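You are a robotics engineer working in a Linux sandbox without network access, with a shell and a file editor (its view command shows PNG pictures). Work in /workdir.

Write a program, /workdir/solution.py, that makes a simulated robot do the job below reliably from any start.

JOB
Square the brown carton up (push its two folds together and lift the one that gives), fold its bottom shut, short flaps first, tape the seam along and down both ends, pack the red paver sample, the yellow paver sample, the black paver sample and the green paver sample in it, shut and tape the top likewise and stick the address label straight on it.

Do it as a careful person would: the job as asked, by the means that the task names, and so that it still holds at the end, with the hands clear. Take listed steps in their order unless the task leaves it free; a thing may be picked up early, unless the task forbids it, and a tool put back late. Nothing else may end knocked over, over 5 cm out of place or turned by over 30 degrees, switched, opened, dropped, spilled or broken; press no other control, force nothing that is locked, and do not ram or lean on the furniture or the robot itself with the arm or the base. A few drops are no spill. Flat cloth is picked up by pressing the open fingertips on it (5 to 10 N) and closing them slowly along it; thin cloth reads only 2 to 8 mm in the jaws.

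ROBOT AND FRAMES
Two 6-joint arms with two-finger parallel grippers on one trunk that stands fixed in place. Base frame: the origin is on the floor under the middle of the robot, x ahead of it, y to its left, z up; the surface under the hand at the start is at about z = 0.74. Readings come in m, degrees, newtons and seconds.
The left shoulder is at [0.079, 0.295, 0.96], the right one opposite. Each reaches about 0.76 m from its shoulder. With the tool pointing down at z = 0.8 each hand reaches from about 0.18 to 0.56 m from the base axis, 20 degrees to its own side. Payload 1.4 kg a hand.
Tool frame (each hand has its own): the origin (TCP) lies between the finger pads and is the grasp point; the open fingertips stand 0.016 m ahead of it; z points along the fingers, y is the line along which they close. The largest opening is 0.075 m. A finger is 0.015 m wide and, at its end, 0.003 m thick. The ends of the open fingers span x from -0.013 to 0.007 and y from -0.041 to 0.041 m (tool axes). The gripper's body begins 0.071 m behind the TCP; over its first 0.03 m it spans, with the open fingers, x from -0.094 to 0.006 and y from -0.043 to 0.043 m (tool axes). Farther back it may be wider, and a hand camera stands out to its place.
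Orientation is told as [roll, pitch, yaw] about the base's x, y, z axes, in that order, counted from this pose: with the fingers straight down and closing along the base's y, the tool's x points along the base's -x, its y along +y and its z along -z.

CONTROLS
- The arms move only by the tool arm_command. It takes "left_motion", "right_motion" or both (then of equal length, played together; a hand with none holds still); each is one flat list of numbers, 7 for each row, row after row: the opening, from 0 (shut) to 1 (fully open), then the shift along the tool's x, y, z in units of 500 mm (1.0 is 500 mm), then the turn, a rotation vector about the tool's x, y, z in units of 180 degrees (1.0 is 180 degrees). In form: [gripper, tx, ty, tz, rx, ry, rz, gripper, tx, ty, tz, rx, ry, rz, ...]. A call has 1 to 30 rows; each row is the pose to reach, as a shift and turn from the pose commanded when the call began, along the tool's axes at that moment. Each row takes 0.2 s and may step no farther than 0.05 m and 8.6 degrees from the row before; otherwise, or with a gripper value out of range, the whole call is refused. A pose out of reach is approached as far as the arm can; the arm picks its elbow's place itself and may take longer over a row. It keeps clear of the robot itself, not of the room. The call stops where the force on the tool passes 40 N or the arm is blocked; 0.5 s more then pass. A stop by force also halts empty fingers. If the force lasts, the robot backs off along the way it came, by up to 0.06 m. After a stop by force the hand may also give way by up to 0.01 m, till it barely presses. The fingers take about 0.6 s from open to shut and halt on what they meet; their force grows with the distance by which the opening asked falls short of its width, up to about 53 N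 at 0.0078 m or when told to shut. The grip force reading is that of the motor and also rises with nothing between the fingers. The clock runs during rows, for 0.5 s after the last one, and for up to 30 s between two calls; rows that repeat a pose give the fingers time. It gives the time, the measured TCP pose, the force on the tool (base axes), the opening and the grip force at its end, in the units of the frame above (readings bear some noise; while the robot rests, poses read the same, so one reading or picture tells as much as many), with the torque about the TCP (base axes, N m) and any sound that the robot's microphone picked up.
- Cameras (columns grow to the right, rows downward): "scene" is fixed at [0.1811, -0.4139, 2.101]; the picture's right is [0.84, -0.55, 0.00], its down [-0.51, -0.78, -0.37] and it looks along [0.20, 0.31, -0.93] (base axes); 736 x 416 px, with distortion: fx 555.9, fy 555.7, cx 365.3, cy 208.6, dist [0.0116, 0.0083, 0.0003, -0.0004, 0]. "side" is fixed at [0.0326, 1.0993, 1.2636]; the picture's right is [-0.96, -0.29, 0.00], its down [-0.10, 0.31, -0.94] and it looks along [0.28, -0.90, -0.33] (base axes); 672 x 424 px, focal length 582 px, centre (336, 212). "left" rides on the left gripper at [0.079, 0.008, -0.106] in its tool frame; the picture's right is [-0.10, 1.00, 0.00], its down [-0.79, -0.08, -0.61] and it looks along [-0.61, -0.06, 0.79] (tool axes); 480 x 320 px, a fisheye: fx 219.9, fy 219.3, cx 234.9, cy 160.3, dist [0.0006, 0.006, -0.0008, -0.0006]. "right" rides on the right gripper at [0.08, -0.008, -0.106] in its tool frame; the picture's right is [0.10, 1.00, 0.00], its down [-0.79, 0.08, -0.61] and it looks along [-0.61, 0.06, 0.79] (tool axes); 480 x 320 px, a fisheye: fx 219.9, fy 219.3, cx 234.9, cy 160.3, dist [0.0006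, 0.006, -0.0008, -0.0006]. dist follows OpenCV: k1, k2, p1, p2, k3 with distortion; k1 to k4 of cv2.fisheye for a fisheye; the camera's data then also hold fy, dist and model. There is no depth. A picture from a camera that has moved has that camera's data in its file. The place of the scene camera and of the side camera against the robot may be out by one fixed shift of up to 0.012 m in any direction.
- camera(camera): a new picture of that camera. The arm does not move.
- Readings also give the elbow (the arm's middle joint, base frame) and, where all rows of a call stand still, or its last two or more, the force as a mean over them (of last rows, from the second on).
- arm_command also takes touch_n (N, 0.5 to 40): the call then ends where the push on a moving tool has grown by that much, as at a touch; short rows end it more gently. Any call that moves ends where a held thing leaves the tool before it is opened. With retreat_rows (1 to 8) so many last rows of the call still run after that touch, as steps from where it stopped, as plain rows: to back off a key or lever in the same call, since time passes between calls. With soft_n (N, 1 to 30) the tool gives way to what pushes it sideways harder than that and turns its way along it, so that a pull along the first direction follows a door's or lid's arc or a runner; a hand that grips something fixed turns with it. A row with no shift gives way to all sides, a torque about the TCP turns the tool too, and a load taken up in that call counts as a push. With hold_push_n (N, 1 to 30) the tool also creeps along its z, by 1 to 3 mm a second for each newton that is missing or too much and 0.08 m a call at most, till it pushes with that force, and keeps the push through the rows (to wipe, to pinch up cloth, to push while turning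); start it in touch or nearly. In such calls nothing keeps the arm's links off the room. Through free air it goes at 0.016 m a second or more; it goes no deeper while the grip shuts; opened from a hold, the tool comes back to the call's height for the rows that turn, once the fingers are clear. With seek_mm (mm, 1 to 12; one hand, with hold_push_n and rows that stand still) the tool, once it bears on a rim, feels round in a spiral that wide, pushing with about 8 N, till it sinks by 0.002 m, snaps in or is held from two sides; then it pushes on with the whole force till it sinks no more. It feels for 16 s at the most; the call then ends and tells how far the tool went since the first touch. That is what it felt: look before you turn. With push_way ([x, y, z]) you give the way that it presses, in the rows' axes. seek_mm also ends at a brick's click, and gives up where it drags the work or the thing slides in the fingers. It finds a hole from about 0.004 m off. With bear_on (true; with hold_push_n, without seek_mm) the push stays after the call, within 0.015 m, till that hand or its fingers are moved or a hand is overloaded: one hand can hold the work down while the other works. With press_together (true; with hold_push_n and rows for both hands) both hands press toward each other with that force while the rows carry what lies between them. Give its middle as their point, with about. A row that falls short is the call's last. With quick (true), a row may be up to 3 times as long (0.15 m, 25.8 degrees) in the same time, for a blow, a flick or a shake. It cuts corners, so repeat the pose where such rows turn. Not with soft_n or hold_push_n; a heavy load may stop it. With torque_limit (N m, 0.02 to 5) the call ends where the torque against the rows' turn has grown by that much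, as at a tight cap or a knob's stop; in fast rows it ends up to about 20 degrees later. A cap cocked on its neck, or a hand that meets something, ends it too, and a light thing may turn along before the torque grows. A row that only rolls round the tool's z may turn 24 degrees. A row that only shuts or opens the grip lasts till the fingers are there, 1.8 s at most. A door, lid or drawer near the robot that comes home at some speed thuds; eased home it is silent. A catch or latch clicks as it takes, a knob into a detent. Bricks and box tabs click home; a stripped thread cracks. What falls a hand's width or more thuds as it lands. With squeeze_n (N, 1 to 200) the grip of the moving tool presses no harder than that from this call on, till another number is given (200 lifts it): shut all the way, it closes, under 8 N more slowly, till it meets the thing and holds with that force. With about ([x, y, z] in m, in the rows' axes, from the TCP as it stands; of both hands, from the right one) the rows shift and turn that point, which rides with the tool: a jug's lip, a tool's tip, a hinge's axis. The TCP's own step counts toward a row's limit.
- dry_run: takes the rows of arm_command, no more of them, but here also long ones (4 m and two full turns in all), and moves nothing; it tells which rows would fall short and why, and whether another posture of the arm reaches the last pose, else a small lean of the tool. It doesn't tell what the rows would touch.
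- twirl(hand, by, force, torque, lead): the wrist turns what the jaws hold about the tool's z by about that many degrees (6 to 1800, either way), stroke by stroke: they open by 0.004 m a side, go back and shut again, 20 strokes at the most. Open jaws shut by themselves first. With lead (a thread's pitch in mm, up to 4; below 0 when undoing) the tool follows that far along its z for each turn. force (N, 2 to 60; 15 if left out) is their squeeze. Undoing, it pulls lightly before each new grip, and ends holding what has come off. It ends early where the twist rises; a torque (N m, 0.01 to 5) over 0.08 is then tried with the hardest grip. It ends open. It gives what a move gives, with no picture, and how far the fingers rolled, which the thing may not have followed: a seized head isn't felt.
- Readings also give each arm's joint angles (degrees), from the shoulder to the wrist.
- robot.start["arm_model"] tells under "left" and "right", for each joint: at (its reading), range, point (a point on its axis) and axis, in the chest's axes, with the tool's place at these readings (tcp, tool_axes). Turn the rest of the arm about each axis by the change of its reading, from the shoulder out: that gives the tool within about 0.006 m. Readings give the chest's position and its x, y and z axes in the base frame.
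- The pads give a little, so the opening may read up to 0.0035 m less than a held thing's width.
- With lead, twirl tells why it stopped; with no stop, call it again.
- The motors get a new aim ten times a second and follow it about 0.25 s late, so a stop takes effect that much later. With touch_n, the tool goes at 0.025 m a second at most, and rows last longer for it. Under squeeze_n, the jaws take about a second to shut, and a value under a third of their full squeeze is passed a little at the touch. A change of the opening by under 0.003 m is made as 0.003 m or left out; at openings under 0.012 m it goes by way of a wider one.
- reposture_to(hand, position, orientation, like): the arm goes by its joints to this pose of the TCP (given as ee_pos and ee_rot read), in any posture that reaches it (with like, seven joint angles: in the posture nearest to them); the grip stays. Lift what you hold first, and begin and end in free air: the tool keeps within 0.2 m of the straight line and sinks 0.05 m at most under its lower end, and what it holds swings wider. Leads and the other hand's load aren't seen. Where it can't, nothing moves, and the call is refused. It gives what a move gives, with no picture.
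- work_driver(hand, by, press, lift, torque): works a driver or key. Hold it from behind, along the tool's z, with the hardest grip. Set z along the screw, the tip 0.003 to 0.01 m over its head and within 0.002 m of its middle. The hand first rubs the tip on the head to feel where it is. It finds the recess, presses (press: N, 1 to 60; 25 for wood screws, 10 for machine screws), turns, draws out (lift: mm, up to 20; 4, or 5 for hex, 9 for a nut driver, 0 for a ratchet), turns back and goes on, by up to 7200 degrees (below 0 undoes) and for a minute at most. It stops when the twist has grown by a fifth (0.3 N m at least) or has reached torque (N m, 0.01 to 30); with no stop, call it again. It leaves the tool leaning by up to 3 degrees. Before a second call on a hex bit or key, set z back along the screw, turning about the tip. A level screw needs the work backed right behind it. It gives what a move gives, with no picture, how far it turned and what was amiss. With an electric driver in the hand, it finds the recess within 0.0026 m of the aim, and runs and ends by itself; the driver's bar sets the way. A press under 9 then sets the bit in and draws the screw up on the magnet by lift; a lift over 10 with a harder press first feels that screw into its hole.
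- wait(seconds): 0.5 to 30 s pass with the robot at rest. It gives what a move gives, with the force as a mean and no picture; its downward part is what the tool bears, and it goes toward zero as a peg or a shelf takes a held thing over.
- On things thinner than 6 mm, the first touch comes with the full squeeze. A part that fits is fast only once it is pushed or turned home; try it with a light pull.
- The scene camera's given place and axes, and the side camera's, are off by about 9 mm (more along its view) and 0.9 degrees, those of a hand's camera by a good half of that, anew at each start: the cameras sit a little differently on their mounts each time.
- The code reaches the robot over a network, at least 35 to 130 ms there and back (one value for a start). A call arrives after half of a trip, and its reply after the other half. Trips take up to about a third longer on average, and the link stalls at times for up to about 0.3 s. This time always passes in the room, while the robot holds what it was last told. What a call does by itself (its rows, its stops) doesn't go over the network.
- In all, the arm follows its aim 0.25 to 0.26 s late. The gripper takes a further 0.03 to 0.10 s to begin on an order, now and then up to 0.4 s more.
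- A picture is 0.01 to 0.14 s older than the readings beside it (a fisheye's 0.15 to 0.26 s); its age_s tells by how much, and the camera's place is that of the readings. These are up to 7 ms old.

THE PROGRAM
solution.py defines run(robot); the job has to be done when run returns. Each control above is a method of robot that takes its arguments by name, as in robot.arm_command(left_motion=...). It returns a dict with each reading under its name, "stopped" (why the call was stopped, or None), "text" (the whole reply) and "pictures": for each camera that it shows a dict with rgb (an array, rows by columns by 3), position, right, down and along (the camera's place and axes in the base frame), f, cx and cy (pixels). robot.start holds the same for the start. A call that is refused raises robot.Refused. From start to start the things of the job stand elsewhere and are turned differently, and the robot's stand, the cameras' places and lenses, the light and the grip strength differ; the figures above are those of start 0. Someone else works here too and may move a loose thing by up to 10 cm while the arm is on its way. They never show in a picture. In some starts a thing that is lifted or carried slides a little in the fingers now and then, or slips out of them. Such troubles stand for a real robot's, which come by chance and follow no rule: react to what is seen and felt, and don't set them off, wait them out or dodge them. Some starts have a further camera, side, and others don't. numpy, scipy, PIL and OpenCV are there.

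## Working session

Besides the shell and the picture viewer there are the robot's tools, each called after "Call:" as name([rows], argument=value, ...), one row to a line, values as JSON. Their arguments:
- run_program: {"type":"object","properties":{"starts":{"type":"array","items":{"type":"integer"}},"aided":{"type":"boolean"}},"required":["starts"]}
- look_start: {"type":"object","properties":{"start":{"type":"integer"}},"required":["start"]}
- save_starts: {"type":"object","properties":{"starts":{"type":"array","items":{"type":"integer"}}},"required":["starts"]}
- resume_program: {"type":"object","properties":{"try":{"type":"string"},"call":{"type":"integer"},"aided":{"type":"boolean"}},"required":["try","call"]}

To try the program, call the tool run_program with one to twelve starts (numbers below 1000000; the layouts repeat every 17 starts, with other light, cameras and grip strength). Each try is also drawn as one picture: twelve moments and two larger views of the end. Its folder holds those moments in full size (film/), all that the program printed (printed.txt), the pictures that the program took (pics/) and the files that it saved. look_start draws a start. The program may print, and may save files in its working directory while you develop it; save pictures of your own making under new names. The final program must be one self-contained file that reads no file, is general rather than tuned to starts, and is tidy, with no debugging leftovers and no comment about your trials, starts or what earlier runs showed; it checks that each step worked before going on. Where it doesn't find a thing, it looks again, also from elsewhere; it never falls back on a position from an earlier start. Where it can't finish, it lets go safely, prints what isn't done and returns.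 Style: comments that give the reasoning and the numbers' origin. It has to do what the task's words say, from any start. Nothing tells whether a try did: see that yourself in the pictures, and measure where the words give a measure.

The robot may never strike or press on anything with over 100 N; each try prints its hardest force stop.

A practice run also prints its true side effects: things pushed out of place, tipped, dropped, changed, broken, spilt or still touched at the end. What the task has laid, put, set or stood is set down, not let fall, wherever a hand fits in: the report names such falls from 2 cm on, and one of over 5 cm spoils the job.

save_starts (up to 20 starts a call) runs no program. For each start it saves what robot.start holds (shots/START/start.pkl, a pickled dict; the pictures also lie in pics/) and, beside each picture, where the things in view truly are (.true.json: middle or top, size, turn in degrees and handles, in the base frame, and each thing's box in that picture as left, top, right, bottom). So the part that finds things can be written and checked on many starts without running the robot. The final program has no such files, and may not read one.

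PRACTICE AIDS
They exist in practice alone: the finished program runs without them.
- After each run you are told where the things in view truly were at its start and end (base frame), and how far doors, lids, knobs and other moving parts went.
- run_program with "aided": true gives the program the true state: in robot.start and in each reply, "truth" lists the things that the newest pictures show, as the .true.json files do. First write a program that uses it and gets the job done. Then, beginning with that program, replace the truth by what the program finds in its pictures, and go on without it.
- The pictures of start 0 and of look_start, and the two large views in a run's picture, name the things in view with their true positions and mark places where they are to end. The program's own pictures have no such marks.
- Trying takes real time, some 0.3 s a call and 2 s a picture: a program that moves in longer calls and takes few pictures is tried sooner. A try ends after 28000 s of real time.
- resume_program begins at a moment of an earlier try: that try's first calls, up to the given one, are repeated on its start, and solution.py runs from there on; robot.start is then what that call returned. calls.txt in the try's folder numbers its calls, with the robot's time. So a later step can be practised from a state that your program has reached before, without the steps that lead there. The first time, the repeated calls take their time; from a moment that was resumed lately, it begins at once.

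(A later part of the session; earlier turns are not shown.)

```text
truly, parts that move: brown carton left bottom flap turns from 90 (shut) to 0 (open) degrees: 0 at the start, -0.6 to 122.7 on the way, 89.7 at the end; brown carton front bottom flap turns from 90 (shut) to 0 (open) degrees: 0 at the start, -0.8 to 90.3 on the way, 90 at the end; brown carton left wall turns from 90 (shut) to 0 (open) degrees: 2 at the start, 2 to 135 on the way, 88.1 at the end; brown carton back bottom flap turns from 90 (shut) to 0 (open) degrees: 0 at the start, -22.3 to 90.3 on the way, 90 at the end; brown carton right bottom flap turns from 90 (shut) to 0 (open) degrees: -0 at the start, -0.1 to 115.3 on the way, 89.7 at the end; brown carton back wall turns from 90 (shut) to 0 (open) degrees: 178 at the start, 45 to 178 on the way, 91.9 at the end; brown carton left top flap turns from 90 (shut) to 0 (open) degrees: 0 at the start, 0 to 106.3 on the way, 90 at the end; brown carton front top flap turns from 90 (shut) to 0 (open) degrees: 0 at the start, -3.5 to 90.3 on the way, 90.3 at the end
done to 99

start 134: the program ran to its end; ended at 669 s after 336 calls; force stops 0; side effects: sample carton back bottom is still touched; sample carton front bottom is still touched; picture: runs/090_start134/film.png
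truly, at the start (base frame, m): brown carton middle [0.391, -0.217, 0.742], turned -10.0 degrees; paver sample middle [0.422, 0.191, 0.757], turned 123.0 degrees; brown carton inside top [0.383, -0.259, 0.818], turned -10.0 degrees; paver sample middle [0.325, 0.116, 0.757], turned -87.0 degrees; paver sample middle [0.427, 0.004, 0.757], turned 9.0 degrees; paver sample middle [0.327, 0.028, 0.757], turned 153.0 degrees; address label middle [0.555, 0.025, 0.815], turned -66.0 degrees; brown carton left wall middle [0.356, -0.211, 0.748], turned to 2.0 degrees (shut 90.0, open 0.0); brown carton left top flap middle [0.371, -0.13, 0.748], turned to 0.0 degrees (shut 90.0, open 0.0); brown carton front top flap middle [0.406, -0.132, 0.742], turned to 0.0 degrees (shut 90.0, open 0.0); brown carton left bottom flap middle [0.342, -0.292, 0.748], turned to 0.0 degrees (shut 90.0, open 0.0); brown carton front bottom flap middle [0.376, -0.302, 0.742], turned to 0.0 degrees (shut 90.0, open 0.0); label feeder middle [0.578, 0.036, 0.777], turned -66.0 degrees; brown carton back wall middle [0.538, -0.244, 0.751], turned to 178.0 degrees (shut 90.0, open 0.0); brown carton back top flap middle [0.554, -0.159, 0.751], turned to 0.0 degrees (shut 90.0, open 0.0); brown carton back bottom flap middle [0.523, -0.329, 0.751], turned to 0.0 degrees (shut 90.0, open 0.0)
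truly, at the end (base frame, m): brown carton middle [0.342, -0.185, 0.864], turned -57.0 degrees; paver sample middle [0.422, 0.191, 0.757], turned 123.0 degrees; brown carton inside top [0.406, -0.142, 0.906], turned -57.0 degrees; paver sample middle [0.325, 0.116, 0.757], turned -87.0 degrees; paver sample middle [0.393, 0.282, 0.757], turned 126.0 degrees; paver sample middle [0.508, 0.26, 0.757], turned -123.0 degrees; address label middle [0.555, 0.025, 0.815], turned -66.0 degrees; brown carton left bottom flap middle [0.366, -0.084, 0.908], turned to 90.0 degrees (shut 90.0, open 0.0); brown carton left wall middle [0.347, -0.051, 0.864], turned to 87.5 degrees (shut 90.0, open 0.0); brown carton back bottom flap middle [0.442, -0.126, 0.912], turned to 90.2 degrees (shut 90.0, open 0.0); brown carton front bottom flap middle [0.374, -0.163, 0.912], turned to 90.3 degrees (shut 90.0, open 0.0); red tape gun middle [0.469, -0.699, 0.769], turned 35.0 degrees; brown carton back wall middle [0.474, -0.105, 0.864], turned to 92.5 degrees (shut 90.0, open 0.0); brown carton left top flap middle [0.347, -0.052, 0.781], turned to 0.2 degrees (shut 90.0, open 0.0); brown carton right bottom flap middle [0.45, -0.205, 0.908], turned to 90.0 degrees (shut 90.0, open 0.0); brown carton back top flap middle [0.474, -0.105, 0.778], turned to -0.8 degrees (shut 90.0, open 0.0)
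truly, parts that move: brown carton left wall turns from 90 (shut) to 0 (open) degrees: 2 at the start, 2 to 135 on the way, 87.5 at the end; brown carton left top flap turns from 90 (shut) to 0 (open) degrees: 0 at the start, 0 to 0.3 on the way, 0.2 at the end; brown carton front top flap turns from 90 (shut) to 0 (open) degrees: 0 at the start, -2.5 to 3.2 on the way, 2.2 at the end; brown carton left bottom flap turns from 90 (shut) to 0 (open) degrees: 0 at the start, -0.7 to 114.8 on the way, 90 at the end; brown carton front bottom flap turns from 90 (shut) to 0 (open) degrees: 0 at the start, -0.4 to 90.3 on the way, 90.3 at the end; brown carton back wall turns from 90 (shut) to 0 (open) degrees: 178 at the start, 45 to 178 on the way, 92.5 at the end; brown carton back top flap turns from 90 (shut) to 0 (open) degrees: 0 at the start, -1.9 to 0.8 on the way, -0.8 at the end; brown carton back bottom flap turns from 90 (shut) to 0 (open) degrees: 0 at the start, -21.7 to 90.3 on the way, 90.2 at the end
FAILED 6 tape the bottom ['tape:958', 'carrying:406', 'lay_strip:940', 'move_gun:549', 'put:389', 'travel:215'] Upset('the right hand lost its load')

start 135: the program ran to its end; ended at 1205 s after 668 calls; force stops 0; side effects: none; picture: runs/090_start135/film.png
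truly, at the start (base frame, m): brown carton middle [0.488, -0.191, 0.742], turned -121.0 degrees; paver sample middle [0.301, -0.005, 0.757], turned -38.0 degrees; brown carton inside top [0.452, -0.169, 0.818], turned -121.0 degrees; paver sample middle [0.319, 0.214, 0.757], turned 101.0 degrees; paver sample middle [0.422, 0.014, 0.757], turned 20.0 degrees; paver sample middle [0.412, 0.211, 0.757], turned 171.0 degrees; address label middle [0.563, 0.047, 0.815], turned -116.0 degrees; brown carton front bottom flap middle [0.414, -0.146, 0.742], turned to 0.0 degrees (shut 90.0, open 0.0); brown carton left bottom flap middle [0.435, -0.118, 0.748], turned to 0.0 degrees (shut 90.0, open 0.0); brown carton back bottom flap middle [0.337, -0.275, 0.751], turned to 0.0 degrees (shut 90.0, open 0.0); brown carton right bottom flap middle [0.322, -0.307, 0.744], turned to -0.0 degrees (shut 90.0, open 0.0); brown carton left wall middle [0.506, -0.16, 0.748], turned to 2.0 degrees (shut 90.0, open 0.0); brown carton back wall middle [0.411, -0.319, 0.751], turned to 178.0 degrees (shut 90.0, open 0.0); label feeder middle [0.587, 0.036, 0.777], turned -116.0 degrees; brown carton left top flap middle [0.577, -0.203, 0.748], turned to 0.0 degrees (shut 90.0, open 0.0); brown carton front top flap middle [0.562, -0.235, 0.742], turned to 0.0 degrees (shut 90.0, open 0.0)
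truly, at the end (base frame, m): brown carton middle [0.473, -0.072, 0.79], turned -54.0 degrees; paver sample middle [0.482, -0.142, 0.765], turned 36.0 degrees; brown carton inside top [0.41, -0.117, 0.748], turned -54.0 degrees; paver sample middle [0.417, -0.195, 0.765], turned 35.0 degrees; paver sample middle [0.484, -0.146, 0.8], turned 37.0 degrees; paver sample middle [0.416, -0.192, 0.8], turned -145.0 degrees; address label middle [0.437, -0.099, 0.84], turned -144.0 degrees
truly, parts that move: brown carton front bottom flap turns from 90 (shut) to 0 (open) degrees: 0 at the start, -1.1 to 90.4 on the way, 90 at the end; brown carton left bottom flap turns from 90 (shut) to 0 (open) degrees: 0 at the start, -0.7 to 127.7 on the way, 89.7 at the end; brown carton back bottom flap turns from 90 (shut) to 0 (open) degrees: 0 at the start, -21.1 to 90.3 on the way, 90 at the end; brown carton right bottom flap turns from 90 (shut) to 0 (open) degrees: -0 at the start, -0 to 114.1 on the way, 89.7 at the end; brown carton left wall turns from 90 (shut) to 0 (open) degrees: 2 at the start, 2 to 135 on the way, 87.9 at the end; brown carton back wall turns from 90 (shut) to 0 (open) degrees: 178 at the start, 45 to 178 on the way, 92.1 at the end; brown carton left top flap turns from 90 (shut) to 0 (open) degrees: 0 at the start, 0 to 111.5 on the way, 89.8 at the end; brown carton front top flap turns from 90 (shut) to 0 (open) degrees: 0 at the start, -3.2 to 90.1 on the way, 90.1 at the end
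done to 99
```

```bash
cd /workdir; wc -l dev/kin.py dev/cam.py dev/reg.py dev/core.py dev/shape.py dev/plan.py dev/flaps.py dev/see.py dev/job.py; cat solution.py; ls runs | tail -15
```

```text
   153 dev/kin.py
    81 dev/cam.py
   111 dev/reg.py
   369 dev/core.py
    47 dev/shape.py
    83 dev/plan.py
    30 dev/flaps.py
   186 dev/see.py
  1162 dev/job.py
  2222 total
import sys; sys.path.insert(0, '/workdir/dev')
import harness
harness.J['legs'] = False
run = harness.make(last=99, snaps={}, ends=('scene',))
087_start108
088_start108
089_start108
090_start121
090_start122
090_start123
090_start127
090_start128
090_start129
090_start130
090_start131
090_start132
090_start133
090_start134
090_start135
```

```bash
cd /workdir; sed -n 1,420p dev/job.py
```

```text
from see import *
from contextlib import suppress
from heapq import heappop, heappush
from itertools import count, product

PAVERS = ('red', 'yellow', 'black', 'green')
# Colour, shape and the turns at which to search for each loose thing.
THINGS = {'label': ('white', LABEL, range(-64, 65, 8)), 'carton': ('card', FLAT, range(-150, 30, 5)), 'gun': ('red', GUN, range(-180, 180, 6)),
          **{name: (name, PAVER, range(0, 180, 12)) for name in PAVERS}}
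LOOKOUTS = [vec(j, 0, 100, 76, 90, 0) for j in (-10, 30, -40)]
BOTTOM, TOP = 0.171, 0.098
ALL_UP = dict.fromkeys(SIDES, 0)
TIP_END = brick((-0.0105, 0.0045), (-0.003, 0.003), (0.016,)) - TIP

LAG = 0.138     # the robot calls an arm blocked that is 0.145 m behind its command, which limits what a soft arm can push

ROLLER = Pose((0, 0, 0.029))
GRIPS_A = [ROLLER @ Pose((-0.21, 0.033, -0.004), aim(0, dip)) for dip in (85, 75, 65, 55)]
GRIP_B = ROLLER @ Pose((-0.178, 0.033, -0.004), rot(Y, -20) @ rot(Z, 180) @ DOWN)
GRIPS_B = [GRIP_B, ROLLER @ Pose((-0.19, 0.033, -0.004), aim(180, 85))]
GUN_UP = np.column_stack([-Z, X, -Y])


def block(T, x, y, z):
    low, high = np.transpose([x, y, z])
    return T @ Pose((low + high) / 2), (high - low) / 2


def outline(x, y):
    """A rectangle on the table as small balls."""
    return np.array([(a, b, 0.004, 0.0) for a in np.linspace(*x, 13) for b in np.linspace(*y, 9)])


def gap_to(balls, blocks):
    return min(from_block(balls, T, half).min() for T, half in blocks)


def best(options, score):
    scores = [score(o) for o in options]
    return options[int(np.argmax(scores))], max(scores)


def heading(arm, point):
    d = point - arm.kin.base
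    return np.degrees(np.arctan2(d[1], d[0]))


def slid(P, spot, shift, radius):
    """Where a thing ends that is dragged by a spot of it, if its friction acts at that mean radius round its middle."""
    for _ in range(5):
        r = P.R @ spot
        P = P.turned(Z, np.degrees(np.cross(r, shift / 5)[2] / (radius ** 2 + r @ r)), P @ spot).shifted(shift / 5)
    return P


def sheet_pushes():
    """Straight pushes on the flat carton's edges, in its own frame: the spot, the way inward, the shift, and where the carton ends."""
    middle = Pose((0.075, 0, 0))
    spots = ([(vec(x, s * 0.124, 0), -s * Y) for s in (1, -1) for x in (-0.16, -0.09, 0, 0.09, 0.16)]
             + [(vec(s * 0.185, y, 0), -s * X) for s in (1, -1) for y in (-0.1, -0.05, 0, 0.05, 0.1)])
    for (spot, inward), slant, length in product(spots, (-40, -20, 0, 20, 40), (0.02, 0.04, 0.06, 0.08, 0.11)):
        shift = length * rot(Z, slant) @ inward
        end = slid(Pose(), spot, shift, 0.125)
        if unit(end.p) @ (inward + end.R @ inward) > 1.83:      # the middle goes the way of the force, which friction keeps within 22 degrees of square
            yield middle @ spot, inward, shift, middle @ end @ middle.inv()


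def sliding(F, G):
    """How far the flat carton has to be pushed to get from F to G."""
    return np.hypot(np.linalg.norm(F @ (0.075 * X) - G @ (0.075 * X)), 0.0035 * (yaw_of(F) - yaw_of(G)))


def fold_poses(F):
    """Hands at the two folds of the flat carton F, as functions of the way out from the fold, the height and the pushes inward and down."""
    def left(out, up=0.001, f=0, down=0):
        return pushing(F @ tip_at((-0.114 - out, 0, up), aim(0, 52, -90)), F.R @ vec(f, 0, -down), TIP)

    def right(out, up=0.003, f=0, down=0):
        return pushing(F @ tip_at((0.265 + out, 0, up), aim(90, 72)), F.R @ vec(-f, 0, -down), TIP)
    return left, right


def vee(F, corner, f=0, out=0.0, up=0.0):
    """Open jaws astride the carton's upper right edge, the tube being opened to that corner angle."""
    R, a = rot(Y, 18) @ aim(90, 68), np.radians(corner)
    edge = vec(0.113 + 0.15 * np.cos(a) + out, 0, 0.008 + 0.15 * np.sin(a) + up)
    finger = min((R @ vec(-0.003, y, 0.015) for y in (-0.031, 0.031)), key=lambda p: p[0])
    return pushing(F @ Pose(edge - 0.06 * X - finger, R), F.R @ vec(-1.5 * (f > 0), 0, -f), TIP)


def tipping(start, end, tilt, pitch, bend=None, lift=0.0):
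    """Hand on the upper bottom flap while the tube goes over from lying at start to standing at end."""
    a = np.radians(tilt)
    middle = start.toward(end, tilt / 90).shifted(0, 0, 0.077 * np.cos(a) + 0.123 * np.sin(a) + lift)
    flap = rot(X, -(pitch - tilt if bend is None else bend)) @ vec(0, -0.055, 0)
    return middle @ Pose(rot(X, -tilt) @ (vec(-0.035, -0.048, 0.075) + flap), rot(X, -pitch) @ rot(Z, -50) @ aim(90, 0, 90))


TIPPING = ((15, 42, 0), (30, 55, 0.005), (45, 66, 0.01), (60, 77, 0.01), (75, 88, 0.015), (90, 97, 0.025), (90, 90, 0.006))


def at_edge(point, inward, R):
    """Shut fingertips, with the axes R, on the table and in touch with an edge."""
    end = TIP_END @ R.T
    return tip_at(point - inward * (end @ inward).max() - Z * end[:, 2].min(), R)


def above(T, share=1.0):
    """Up from a grip, and a little back along the fingers."""
    return T.along(0, 0, -0.045 * share).shifted(0, 0, 0.025 * share)


def end_tips(B, y, z, out=0.0, f=0.0):
    """Shut fingertips at the box's two end walls; a tip touches with its corner, 0.008 m nearer than its middle."""
    return [pushing(B @ tip_at((s * (0.116 + out), y + 0.008, z), R), B.R @ vec(-s * f, 0, 0), TIP) for s, R in ((-1, aim(12, 47, -95)), (1, aim(135, 40, 50)))]


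def in_box(B, side, y, z, tilt, dip):
    return B @ Pose((0.058, side * y, z), rot(X, side * tilt) @ aim(0, dip))


class Job:
    def __init__(self, robot):
        self.rig = Rig(robot)
        self.at, self.green, self.held, self.holding_down = {}, {}, {}, None
        self.box, self.H, self.bulk, self.gun_home, self.laid = None, BOTTOM, None, None, set()

    # ---- Seeing ----

    def balls(self):
        return np.concatenate([np.c_[C[0], r] for C, r in (body_balls(a, a.q + a.bend(a.q) - a.offset) for a in self.rig.arms)])

    def look(self, *arms):
        return [prepare(self.rig.look(c), self.green[c], self.balls()) for c in ('scene', *(a.side for a in arms))]

    def views(self, arms, name):
        """Pictures from where the hands are, and then, for as long as more are wanted, from elsewhere."""
        yield self.look(*arms)
        for q in LOOKOUTS:
            for arm in self.rig.arms[name == 'gun':]:
                if arm not in self.held and arm is not self.holding_down and ease(arm, [arm.pose_of(q)], self.blocks(), 5) > 0.7:
                    if self.rig.other(arm) not in (*self.held, self.holding_down):
                        self.park(self.rig.other(arm))
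                    self.travel(arm, arm.pose_of(q))
                    yield self.look(arm)
                    self.park(arm)
        yield self.look()

    def spot_in(self, pictures, name):
        kind, parts, turns = THINGS[name]
        double = {'black': 'label', 'red': 'gun'}.get(name)     # the feeder and the gun have the colours of two pavers
        skip = self.blocks_of(double) if double in self.at else ()
        before = self.at.get(name)

        def allowed(xy):
            on_top = (xy[..., 0] > self.edge + (0.01 if name in PAVERS else -0.03)) & (xy[..., 0] < self.wall + 0.05) & (xy[..., 1] < 0.4) & (xy[..., 1] > (-0.6 if name in PAVERS else -0.8))
            return on_top & (np.linalg.norm(xy - before.p[:2], axis=-1) < 0.2 + 0.2 * (name == 'gun')) if before else on_top

        def fitted(guess):
            middle = guess @ parts[0].mean(0)
            facing = sorted(pictures, key=lambda p: p.fisheye * np.linalg.norm(p.pose.inv() @ middle - 0.2 * Z))[:3]
            return fit(facing, kind, lambda: parts, guess)
        fits = [fitted(before)] if before else []
        if not fits or fits[0].share < 0.88:
            fits.append(fitted(search(pictures, kind, parts, turns, allowed, skip)))
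        found = max(fits, key=lambda f: f.area * allowed(f.pose.p[:2]))      # the robot's own base beside the table is black too
        sure = allowed(found.pose.p[:2]) and found.share > (0.55 if before and before.gap(found.pose)[0] < 0.015 else 0.7)      # glare may take the colour out of one face
        if sure:
            self.at[name] = found.pose
        return sure

    def find(self, name, *arms):
        """Look where a loose thing lies now; true if that is about where it was thought to be."""
        before = self.at.get(name)
        for i, pictures in enumerate(self.views(arms, name)):
            if self.spot_in(pictures, name):
                return i == 0 and before is not None and (np.array(before.gap(self.at[name])) < (0.02, 12)).all()
        raise Failed('cannot find the %s' % name)

    def see_box(self, flaps, *arms, corner=None):
        """Bring the standing box's pose up to date; flaps tells the angles of those that are not shut."""
        extra = [(flaps.get('far', 0), 4), (corner or 90, 8 if corner else 0.1)]

        def shape(far, angle):
            return standing(self.H, {**flaps, 'far': far} if flaps else {}, angle)
        T, (_, angle), share, _ = fit(self.look(*arms), 'card', shape, self.box, extra)
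        if share < 0.85:
            raise Failed('the carton is not standing where it should')
        moved, self.box = self.box.gap(T)[0], T
        return angle if corner else moved

    # ---- Moving about ----

    def blocks_of(self, name):
        T = self.at[name]
        if name == 'label':     # the feeder, and the label that stands out of it
            return [block(T, (-0.036, 0.088), (-0.061, 0.061), (0, 0.075)), block(T, (-0.057, 0), (-0.038, 0.038), (0.07, 0.077))]
        if name == 'gun':
            return [block(T, (-0.16, -0.05), (0.005, 0.115), (0, 0.058)), block(T, (-0.295, 0.012), (-0.012, 0.046), (0, 0.05))]
        points = THINGS[name][1][0]
        return [block(T, *np.transpose([points.min(0), points.max(0)]))]

    def blocks(self, *skip):
        out = [block(Pose(), (self.wall, self.wall + 0.3), (-0.9, 0.6), (0, TABLE + 0.2))]
        out += [b for name in self.at if name not in skip for b in self.blocks_of(name)]
        return out + ([block(self.box, *self.bulk)] if self.box and 'box' not in skip else [])

    def back_off(self, arm):
        self.rig.go(arm, arm.goal.along(0, 0, -0.025).shifted(0, 0, 0.025), v=0.1)

    def travel(self, arm, T, *then, v=0.1, skip=()):
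        """Take a free way to T, and then straight ones through further poses. True if the hand is stopped on these."""
        for _ in range(3):
            arm.bias = np.zeros(6)
            if not self.rig.move({arm: way(self.rig, arm, T, self.blocks(*skip))}):
                break
            self.back_off(arm)
        else:
            raise Failed('the %s hand runs into something' % arm.side)
        self.rig.resync(arm)
        if then and self.rig.go(arm, *then, v=v):
            self.back_off(arm)
            return True
        return False

    def place_hands(self, left, right):
        L, R = self.rig.arms
        if apart(L, L.joints_for(left), R, R.q) < 0.02:
            self.park(R)
        self.travel(L, left)
        self.travel(R, right)

    def park(self, arm):
        if arm.goal.gap(arm.pose_of(PARK))[0] > 0.02:
            self.travel(arm, arm.pose_of(PARK))

    def box_size(self, height):
        self.bulk = ((-LONG - 0.003, LONG + 0.003), (-WIDE - 0.003, WIDE + 0.003), (0, height))

    # ---- Taking stock ----

    def survey(self):
        rig = self.rig
        rig.park()
        for a in rig.arms:
            rig.resync(a)
        taken = [(rig.look('scene'), 'scene', self.balls())]
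        for i in range(9):
            rig.move({a: a.swing(a.pose_of(vec(*SURVEY[a.side][i]))) for a in rig.arms})
            taken += [(rig.look(a.side), a.side, self.balls()) for a in rig.arms]
        rig.park()
        shots = {c: [p for p, camera, _ in taken if camera == c] for c in ('scene', 'left', 'right')}
        if calibrate(rig, shots['scene'][0], {a: shots[a.side] for a in rig.arms}) < 3:
            raise Failed('the hand cameras cannot be matched with the scene camera')
        self.green = {c: table_green(pictures) for c, pictures in shots.items()}
        pictures = [prepare(p, self.green[camera], balls) for p, camera, balls in taken]
        self.edge, self.wall = table_limits(pictures[0])
        for name in THINGS:
            if not self.spot_in([pictures[0]] + (shots['right'] if name == 'gun' else []), name):
                self.find(name)

    def choose_places(self):
        """Where the box is to stand, and where the flat carton is to lie to be opened."""
        fixed = self.blocks('carton', 'gun', *PAVERS)
        body = outline((-LONG, LONG), (-WIDE, WIDE)) + (0, 0, 0.07, 0)

        def standing_near(x, y, yaw):
            spots = [on_table(x + dx, y + dy, yaw) for dx in np.arange(-0.01, 0.021, 0.005) for dy in np.arange(-0.03, 0.011, 0.01)]
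            return best(spots, lambda B: min(gap_to(placed(B, body), fixed) / 0.06, (B.p[0] - self.edge - 0.075) / 0.025, 1) - 3 * np.linalg.norm(B.p[:2] - (x, y)))[0]
        self.spot, self.upright_spot = standing_near(0.405, -0.145, -55), standing_near(0.41, -0.115, -56)
        spots = [on_table(x, y, yaw) for x in np.arange(0.33, 0.5, 0.02) for y in np.arange(-0.31, -0.06, 0.02) for yaw in range(-108, -60, 8)]
        self.flat_spot = best([self.at['carton']] + spots, lambda F: self.opening_room(F, fixed) - 1.5 * sliding(F, self.at['carton']) - abs(yaw_of(F) + 85) / 200)[0]

    def opening_room(self, F, blocks):
        """How easily (1 at best) the flat carton is opened and stood up where it lies at F."""
        L, R = self.rig.arms
        leaning = outline((-0.19, 0.26), (-0.124, 0.124)) + (0, 0, 0.07, 0)      # bent over, the tube leans 0.08 m beyond its left fold
        room = min(gap_to(placed(F, leaning), blocks) / 0.02, ((F @ (0.26 * X))[0] - self.edge) / 0.08, ((F @ (-0.11 * X))[0] - self.edge) / 0.05)
        if room < 0.2:
            return room - 9
        left, right = fold_poses(F)
        lifting = [tipping(F, self.spot, *pose) for pose in ((0, 30, 0), (0, 30), (45, 66))]
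        room = min(room, ease(L, [left(0.025), left(0)] + lifting, blocks), ease(R, [right(0), vee(F, 40), vee(F, 148)], blocks))
        return room if room < 0 else min(room, (self.thrust(F) - 14) / 8)       # it takes 16 to 18 N to open

    def thrust(self, F):
        """The hardest that the right hand can push on its fold."""
        return LAG / np.linalg.norm(self.rig.right.give(fold_poses(F)[1](0)) @ F.R[:, 0])

    def edge_style(self, point, inward, shift, blocks, jammed):
        """The arm and the hand's pose for a push with the fingertips on the table, and how easy it is."""
        way = unit(shift)

        def start(azimuth, dip, roll):
            return at_edge(point, inward, aim(np.degrees(np.arctan2(way[1], way[0])) + azimuth, dip, roll))

        def easy(option):
            arm, T = option
            if T.R[:, 2] @ unit(point - arm.kin.base) < 0.2 or T.R[:, 2] @ inward < 0.6 * T.R[2, 2]:     # a finger that leans far over the edge rides up on it
                return -9
            if any((np.array(T.gap(E)) < (0.04, 20)).all() for E in jammed):
                return -9
            body = placed(T, hand_balls(0))
            score = min(((body[:, 2] - body[:, 3])[body[:, 3] >= 0.01].min() - TABLE - 0.008) / 0.012, (T.p[0] - 0.025 * way[0] - self.edge) / 0.02)
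            poses = [T.shifted(-0.025 * way), T.shifted(shift)]
            if score > 0.3:
                score = min(score, ease(arm, poses + [E.shifted(0, 0, 0.04) for E in poses], blocks, 14, 0.012))
            for give in (arm.give(E) for E in poses if score > 0.3):
                # The arm is stiff along the fingers: where they lead, the table's friction digs them in, and where they stand steeply, they press at random.
                stuck = np.linalg.solve(give, way)
                score = min(score, 1.1 - 2 * give[2] @ way / give[2, 2], give[2, 2] / 0.0035, 0.8 + 2 * stuck[2] / np.linalg.norm(stuck[:2]))
            return score - abs(T.R[:, 2] @ way) / 10
        poses = [start(s * azimuth, dip, roll) for s in (1, -1) for azimuth in (75, 90, 105, 120, 140) for dip in (34, 42, 50, 60) for roll in (-90, 90, -45, 45)]
        return best(list(product(self.rig.arms, poses)), easy)

    def plan_pushes(self, blocks, slack=0.0, jammed=()):
        """Best-first search for pushes that take the flat carton to where it can be opened: (arm, pose, shift, the carton's end) for each."""
        sheet, solid, F = outline((-0.11, 0.26), (-0.124, 0.124)), blocks + [PLATFORM], self.at['carton']
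        gap = min(gap_to(placed(F, sheet), solid) - 0.002, 0.012)
        want, room = np.clip(self.opening_room(self.flat_spot, blocks) - 0.1, 0.4, 0.7) - slack, self.opening_room(F, blocks)
        choices, order, waiting, seen, plan = list(sheet_pushes()), count(), [], set(), []
        for arm in self.rig.arms:
            arm.opening = 0

        def branch(F, pushes):
            for push in choices:
                heappush(waiting, (sliding(F @ push[3], self.flat_spot) + 0.012 * len(pushes), next(order), F, pushes, push))
        branch(F, [])
        for _ in range(1500):
            if room > want or not waiting:
                break
            *_, F, pushes, (spot, inward, shift, moved) = heappop(waiting)
            end = F @ moved
            cell = tuple(np.round(vec(*end.p[:2] / 0.015, yaw_of(end) / 4)))
            if cell in seen or (end @ (0.075 * X))[0] < self.edge + 0.07 or any(gap_to(placed(G, sheet), solid) < gap for G in (F.toward(end, 0.5), end)):
                continue
            (arm, T), score = self.edge_style(F @ spot, F.R @ inward, F.R @ shift, blocks, jammed)
            if score > 0.45:
                seen.add(cell)
                pushes, there = pushes + [(arm, T, F.R @ shift, end)], self.opening_room(end, blocks)
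                if there > room + 0.03:
                    plan, room = pushes, there
                branch(end, pushes)
        return plan

    # ---- Picking and placing ----

    def take(self, arm, name, choose):
        """Pick a thing up; choose() gives the grip in the thing's frame and the opening. Returns the grip."""
        rig = self.rig
        widths, mass, middle, balls = (((0.022,), 0.4, vec(-0.12, 0.045, 0.029), placed(ROLLER, GUN_BALLS)) if name == 'gun' else
                                       ((0.045, 0.035), 0.27, 0.0175 * Z, np.array([(x, 0, 0.0175, 0.03) for x in (-0.02, 0.02)])))
        for _ in range(5):
            grip, arm.opening, easy = choose()
            if easy < 0.1:
                raise Upset('the %s hand has no room to take the %s' % (arm.side, name))
            self.travel(arm, above(self.at[name] @ grip))
            if not self.find(name, arm):
                continue
            T = self.at[name] @ grip
            rig.go(arm, above(T, 0.75), v=0.1)
            rig.trim(arm)
            if arm.at.p[2] - arm.goal.p[2] < 0.012:
                rig.go(arm, T, v=0.08)
            if arm.at.p[2] - T.p[2] < 0.012:
                rig.trim(arm)
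                rig.grip(arm, 0, rows=4)
                if min(abs(arm.width - w) for w in widths) < 0.004:
                    arm.load, arm.carried, arm.bias = (mass, grip.inv() @ middle), placed(grip.inv(), balls), np.zeros(6)
                    self.held[arm] = name, grip
                    self.came_from = self.at.pop(name)
                    rig.go(arm, T.shifted(0, 0, 0.012), above(T), v=0.1)
                    return grip
            rig.grip(arm, 1.0)
            rig.go(arm, above(T, 1.2), v=0.1)
            self.find(name, arm)
        raise Failed('cannot get hold of the %s' % name)

    def release(self, arm, opening):
        name, grip = self.held.pop(arm)
        T = arm.goal @ grip.inv()
        self.at[name] = on_table(*T.p[:2], yaw_of(T))
        arm.load, arm.carried, arm.bias = (0.0, 0 * Z), np.zeros((0, 4)), np.zeros(6)
        self.rig.grip(arm, opening, rows=4)

    def put(self, arm, place):
        name, grip = self.held[arm]
        T = place @ grip
        self.travel(arm, above(T))
        self.rig.trim(arm)
        self.rig.go(arm, T.shifted(0, 0, 0.012), T.shifted(0, 0, -0.002), v=0.06)
        self.release(arm, 0.7 if name == 'gun' else 0.85)
        self.rig.go(arm, above(T, 1.1), v=0.12)
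        self.find(name, arm)

    def carrying(self, action, *args):
        """Do something that carries a thing; where that slips out of the fingers, look for it and begin anew."""
        for _ in range(3):
            try:
                return action(*args)
            except Upset:
                for arm, (name, _) in list(self.held.items()):
                    self.release(arm, 0.85)
                    self.park(arm)
                    self.find(name)
        return action(*args)

    def paver_grip(self, arm, name, dips, P=None):
        """The easiest grip across a paver, its opening and how easy it is."""
        P, blocks, before = P or self.at[name], self.blocks(name), arm.opening

        def easy(option):
            azimuth, dip, arm.opening = option
            T = P @ Pose((0, 0, 0.0255), aim(azimuth, dip))
            return ease(arm, [T, above(T)], blocks, 12, 0.008) - dip / 500 + arm.opening / 2 - 0.45
        (azimuth, dip, opening), score = best([(a, d, o) for a in (0, 180) for d in dips for o in (0.9, 0.76)], easy)
        arm.opening = before
        return Pose((0, 0, 0.0255), aim(azimuth, dip)), opening, score

    def nudge(self, name, grip_ease):
```

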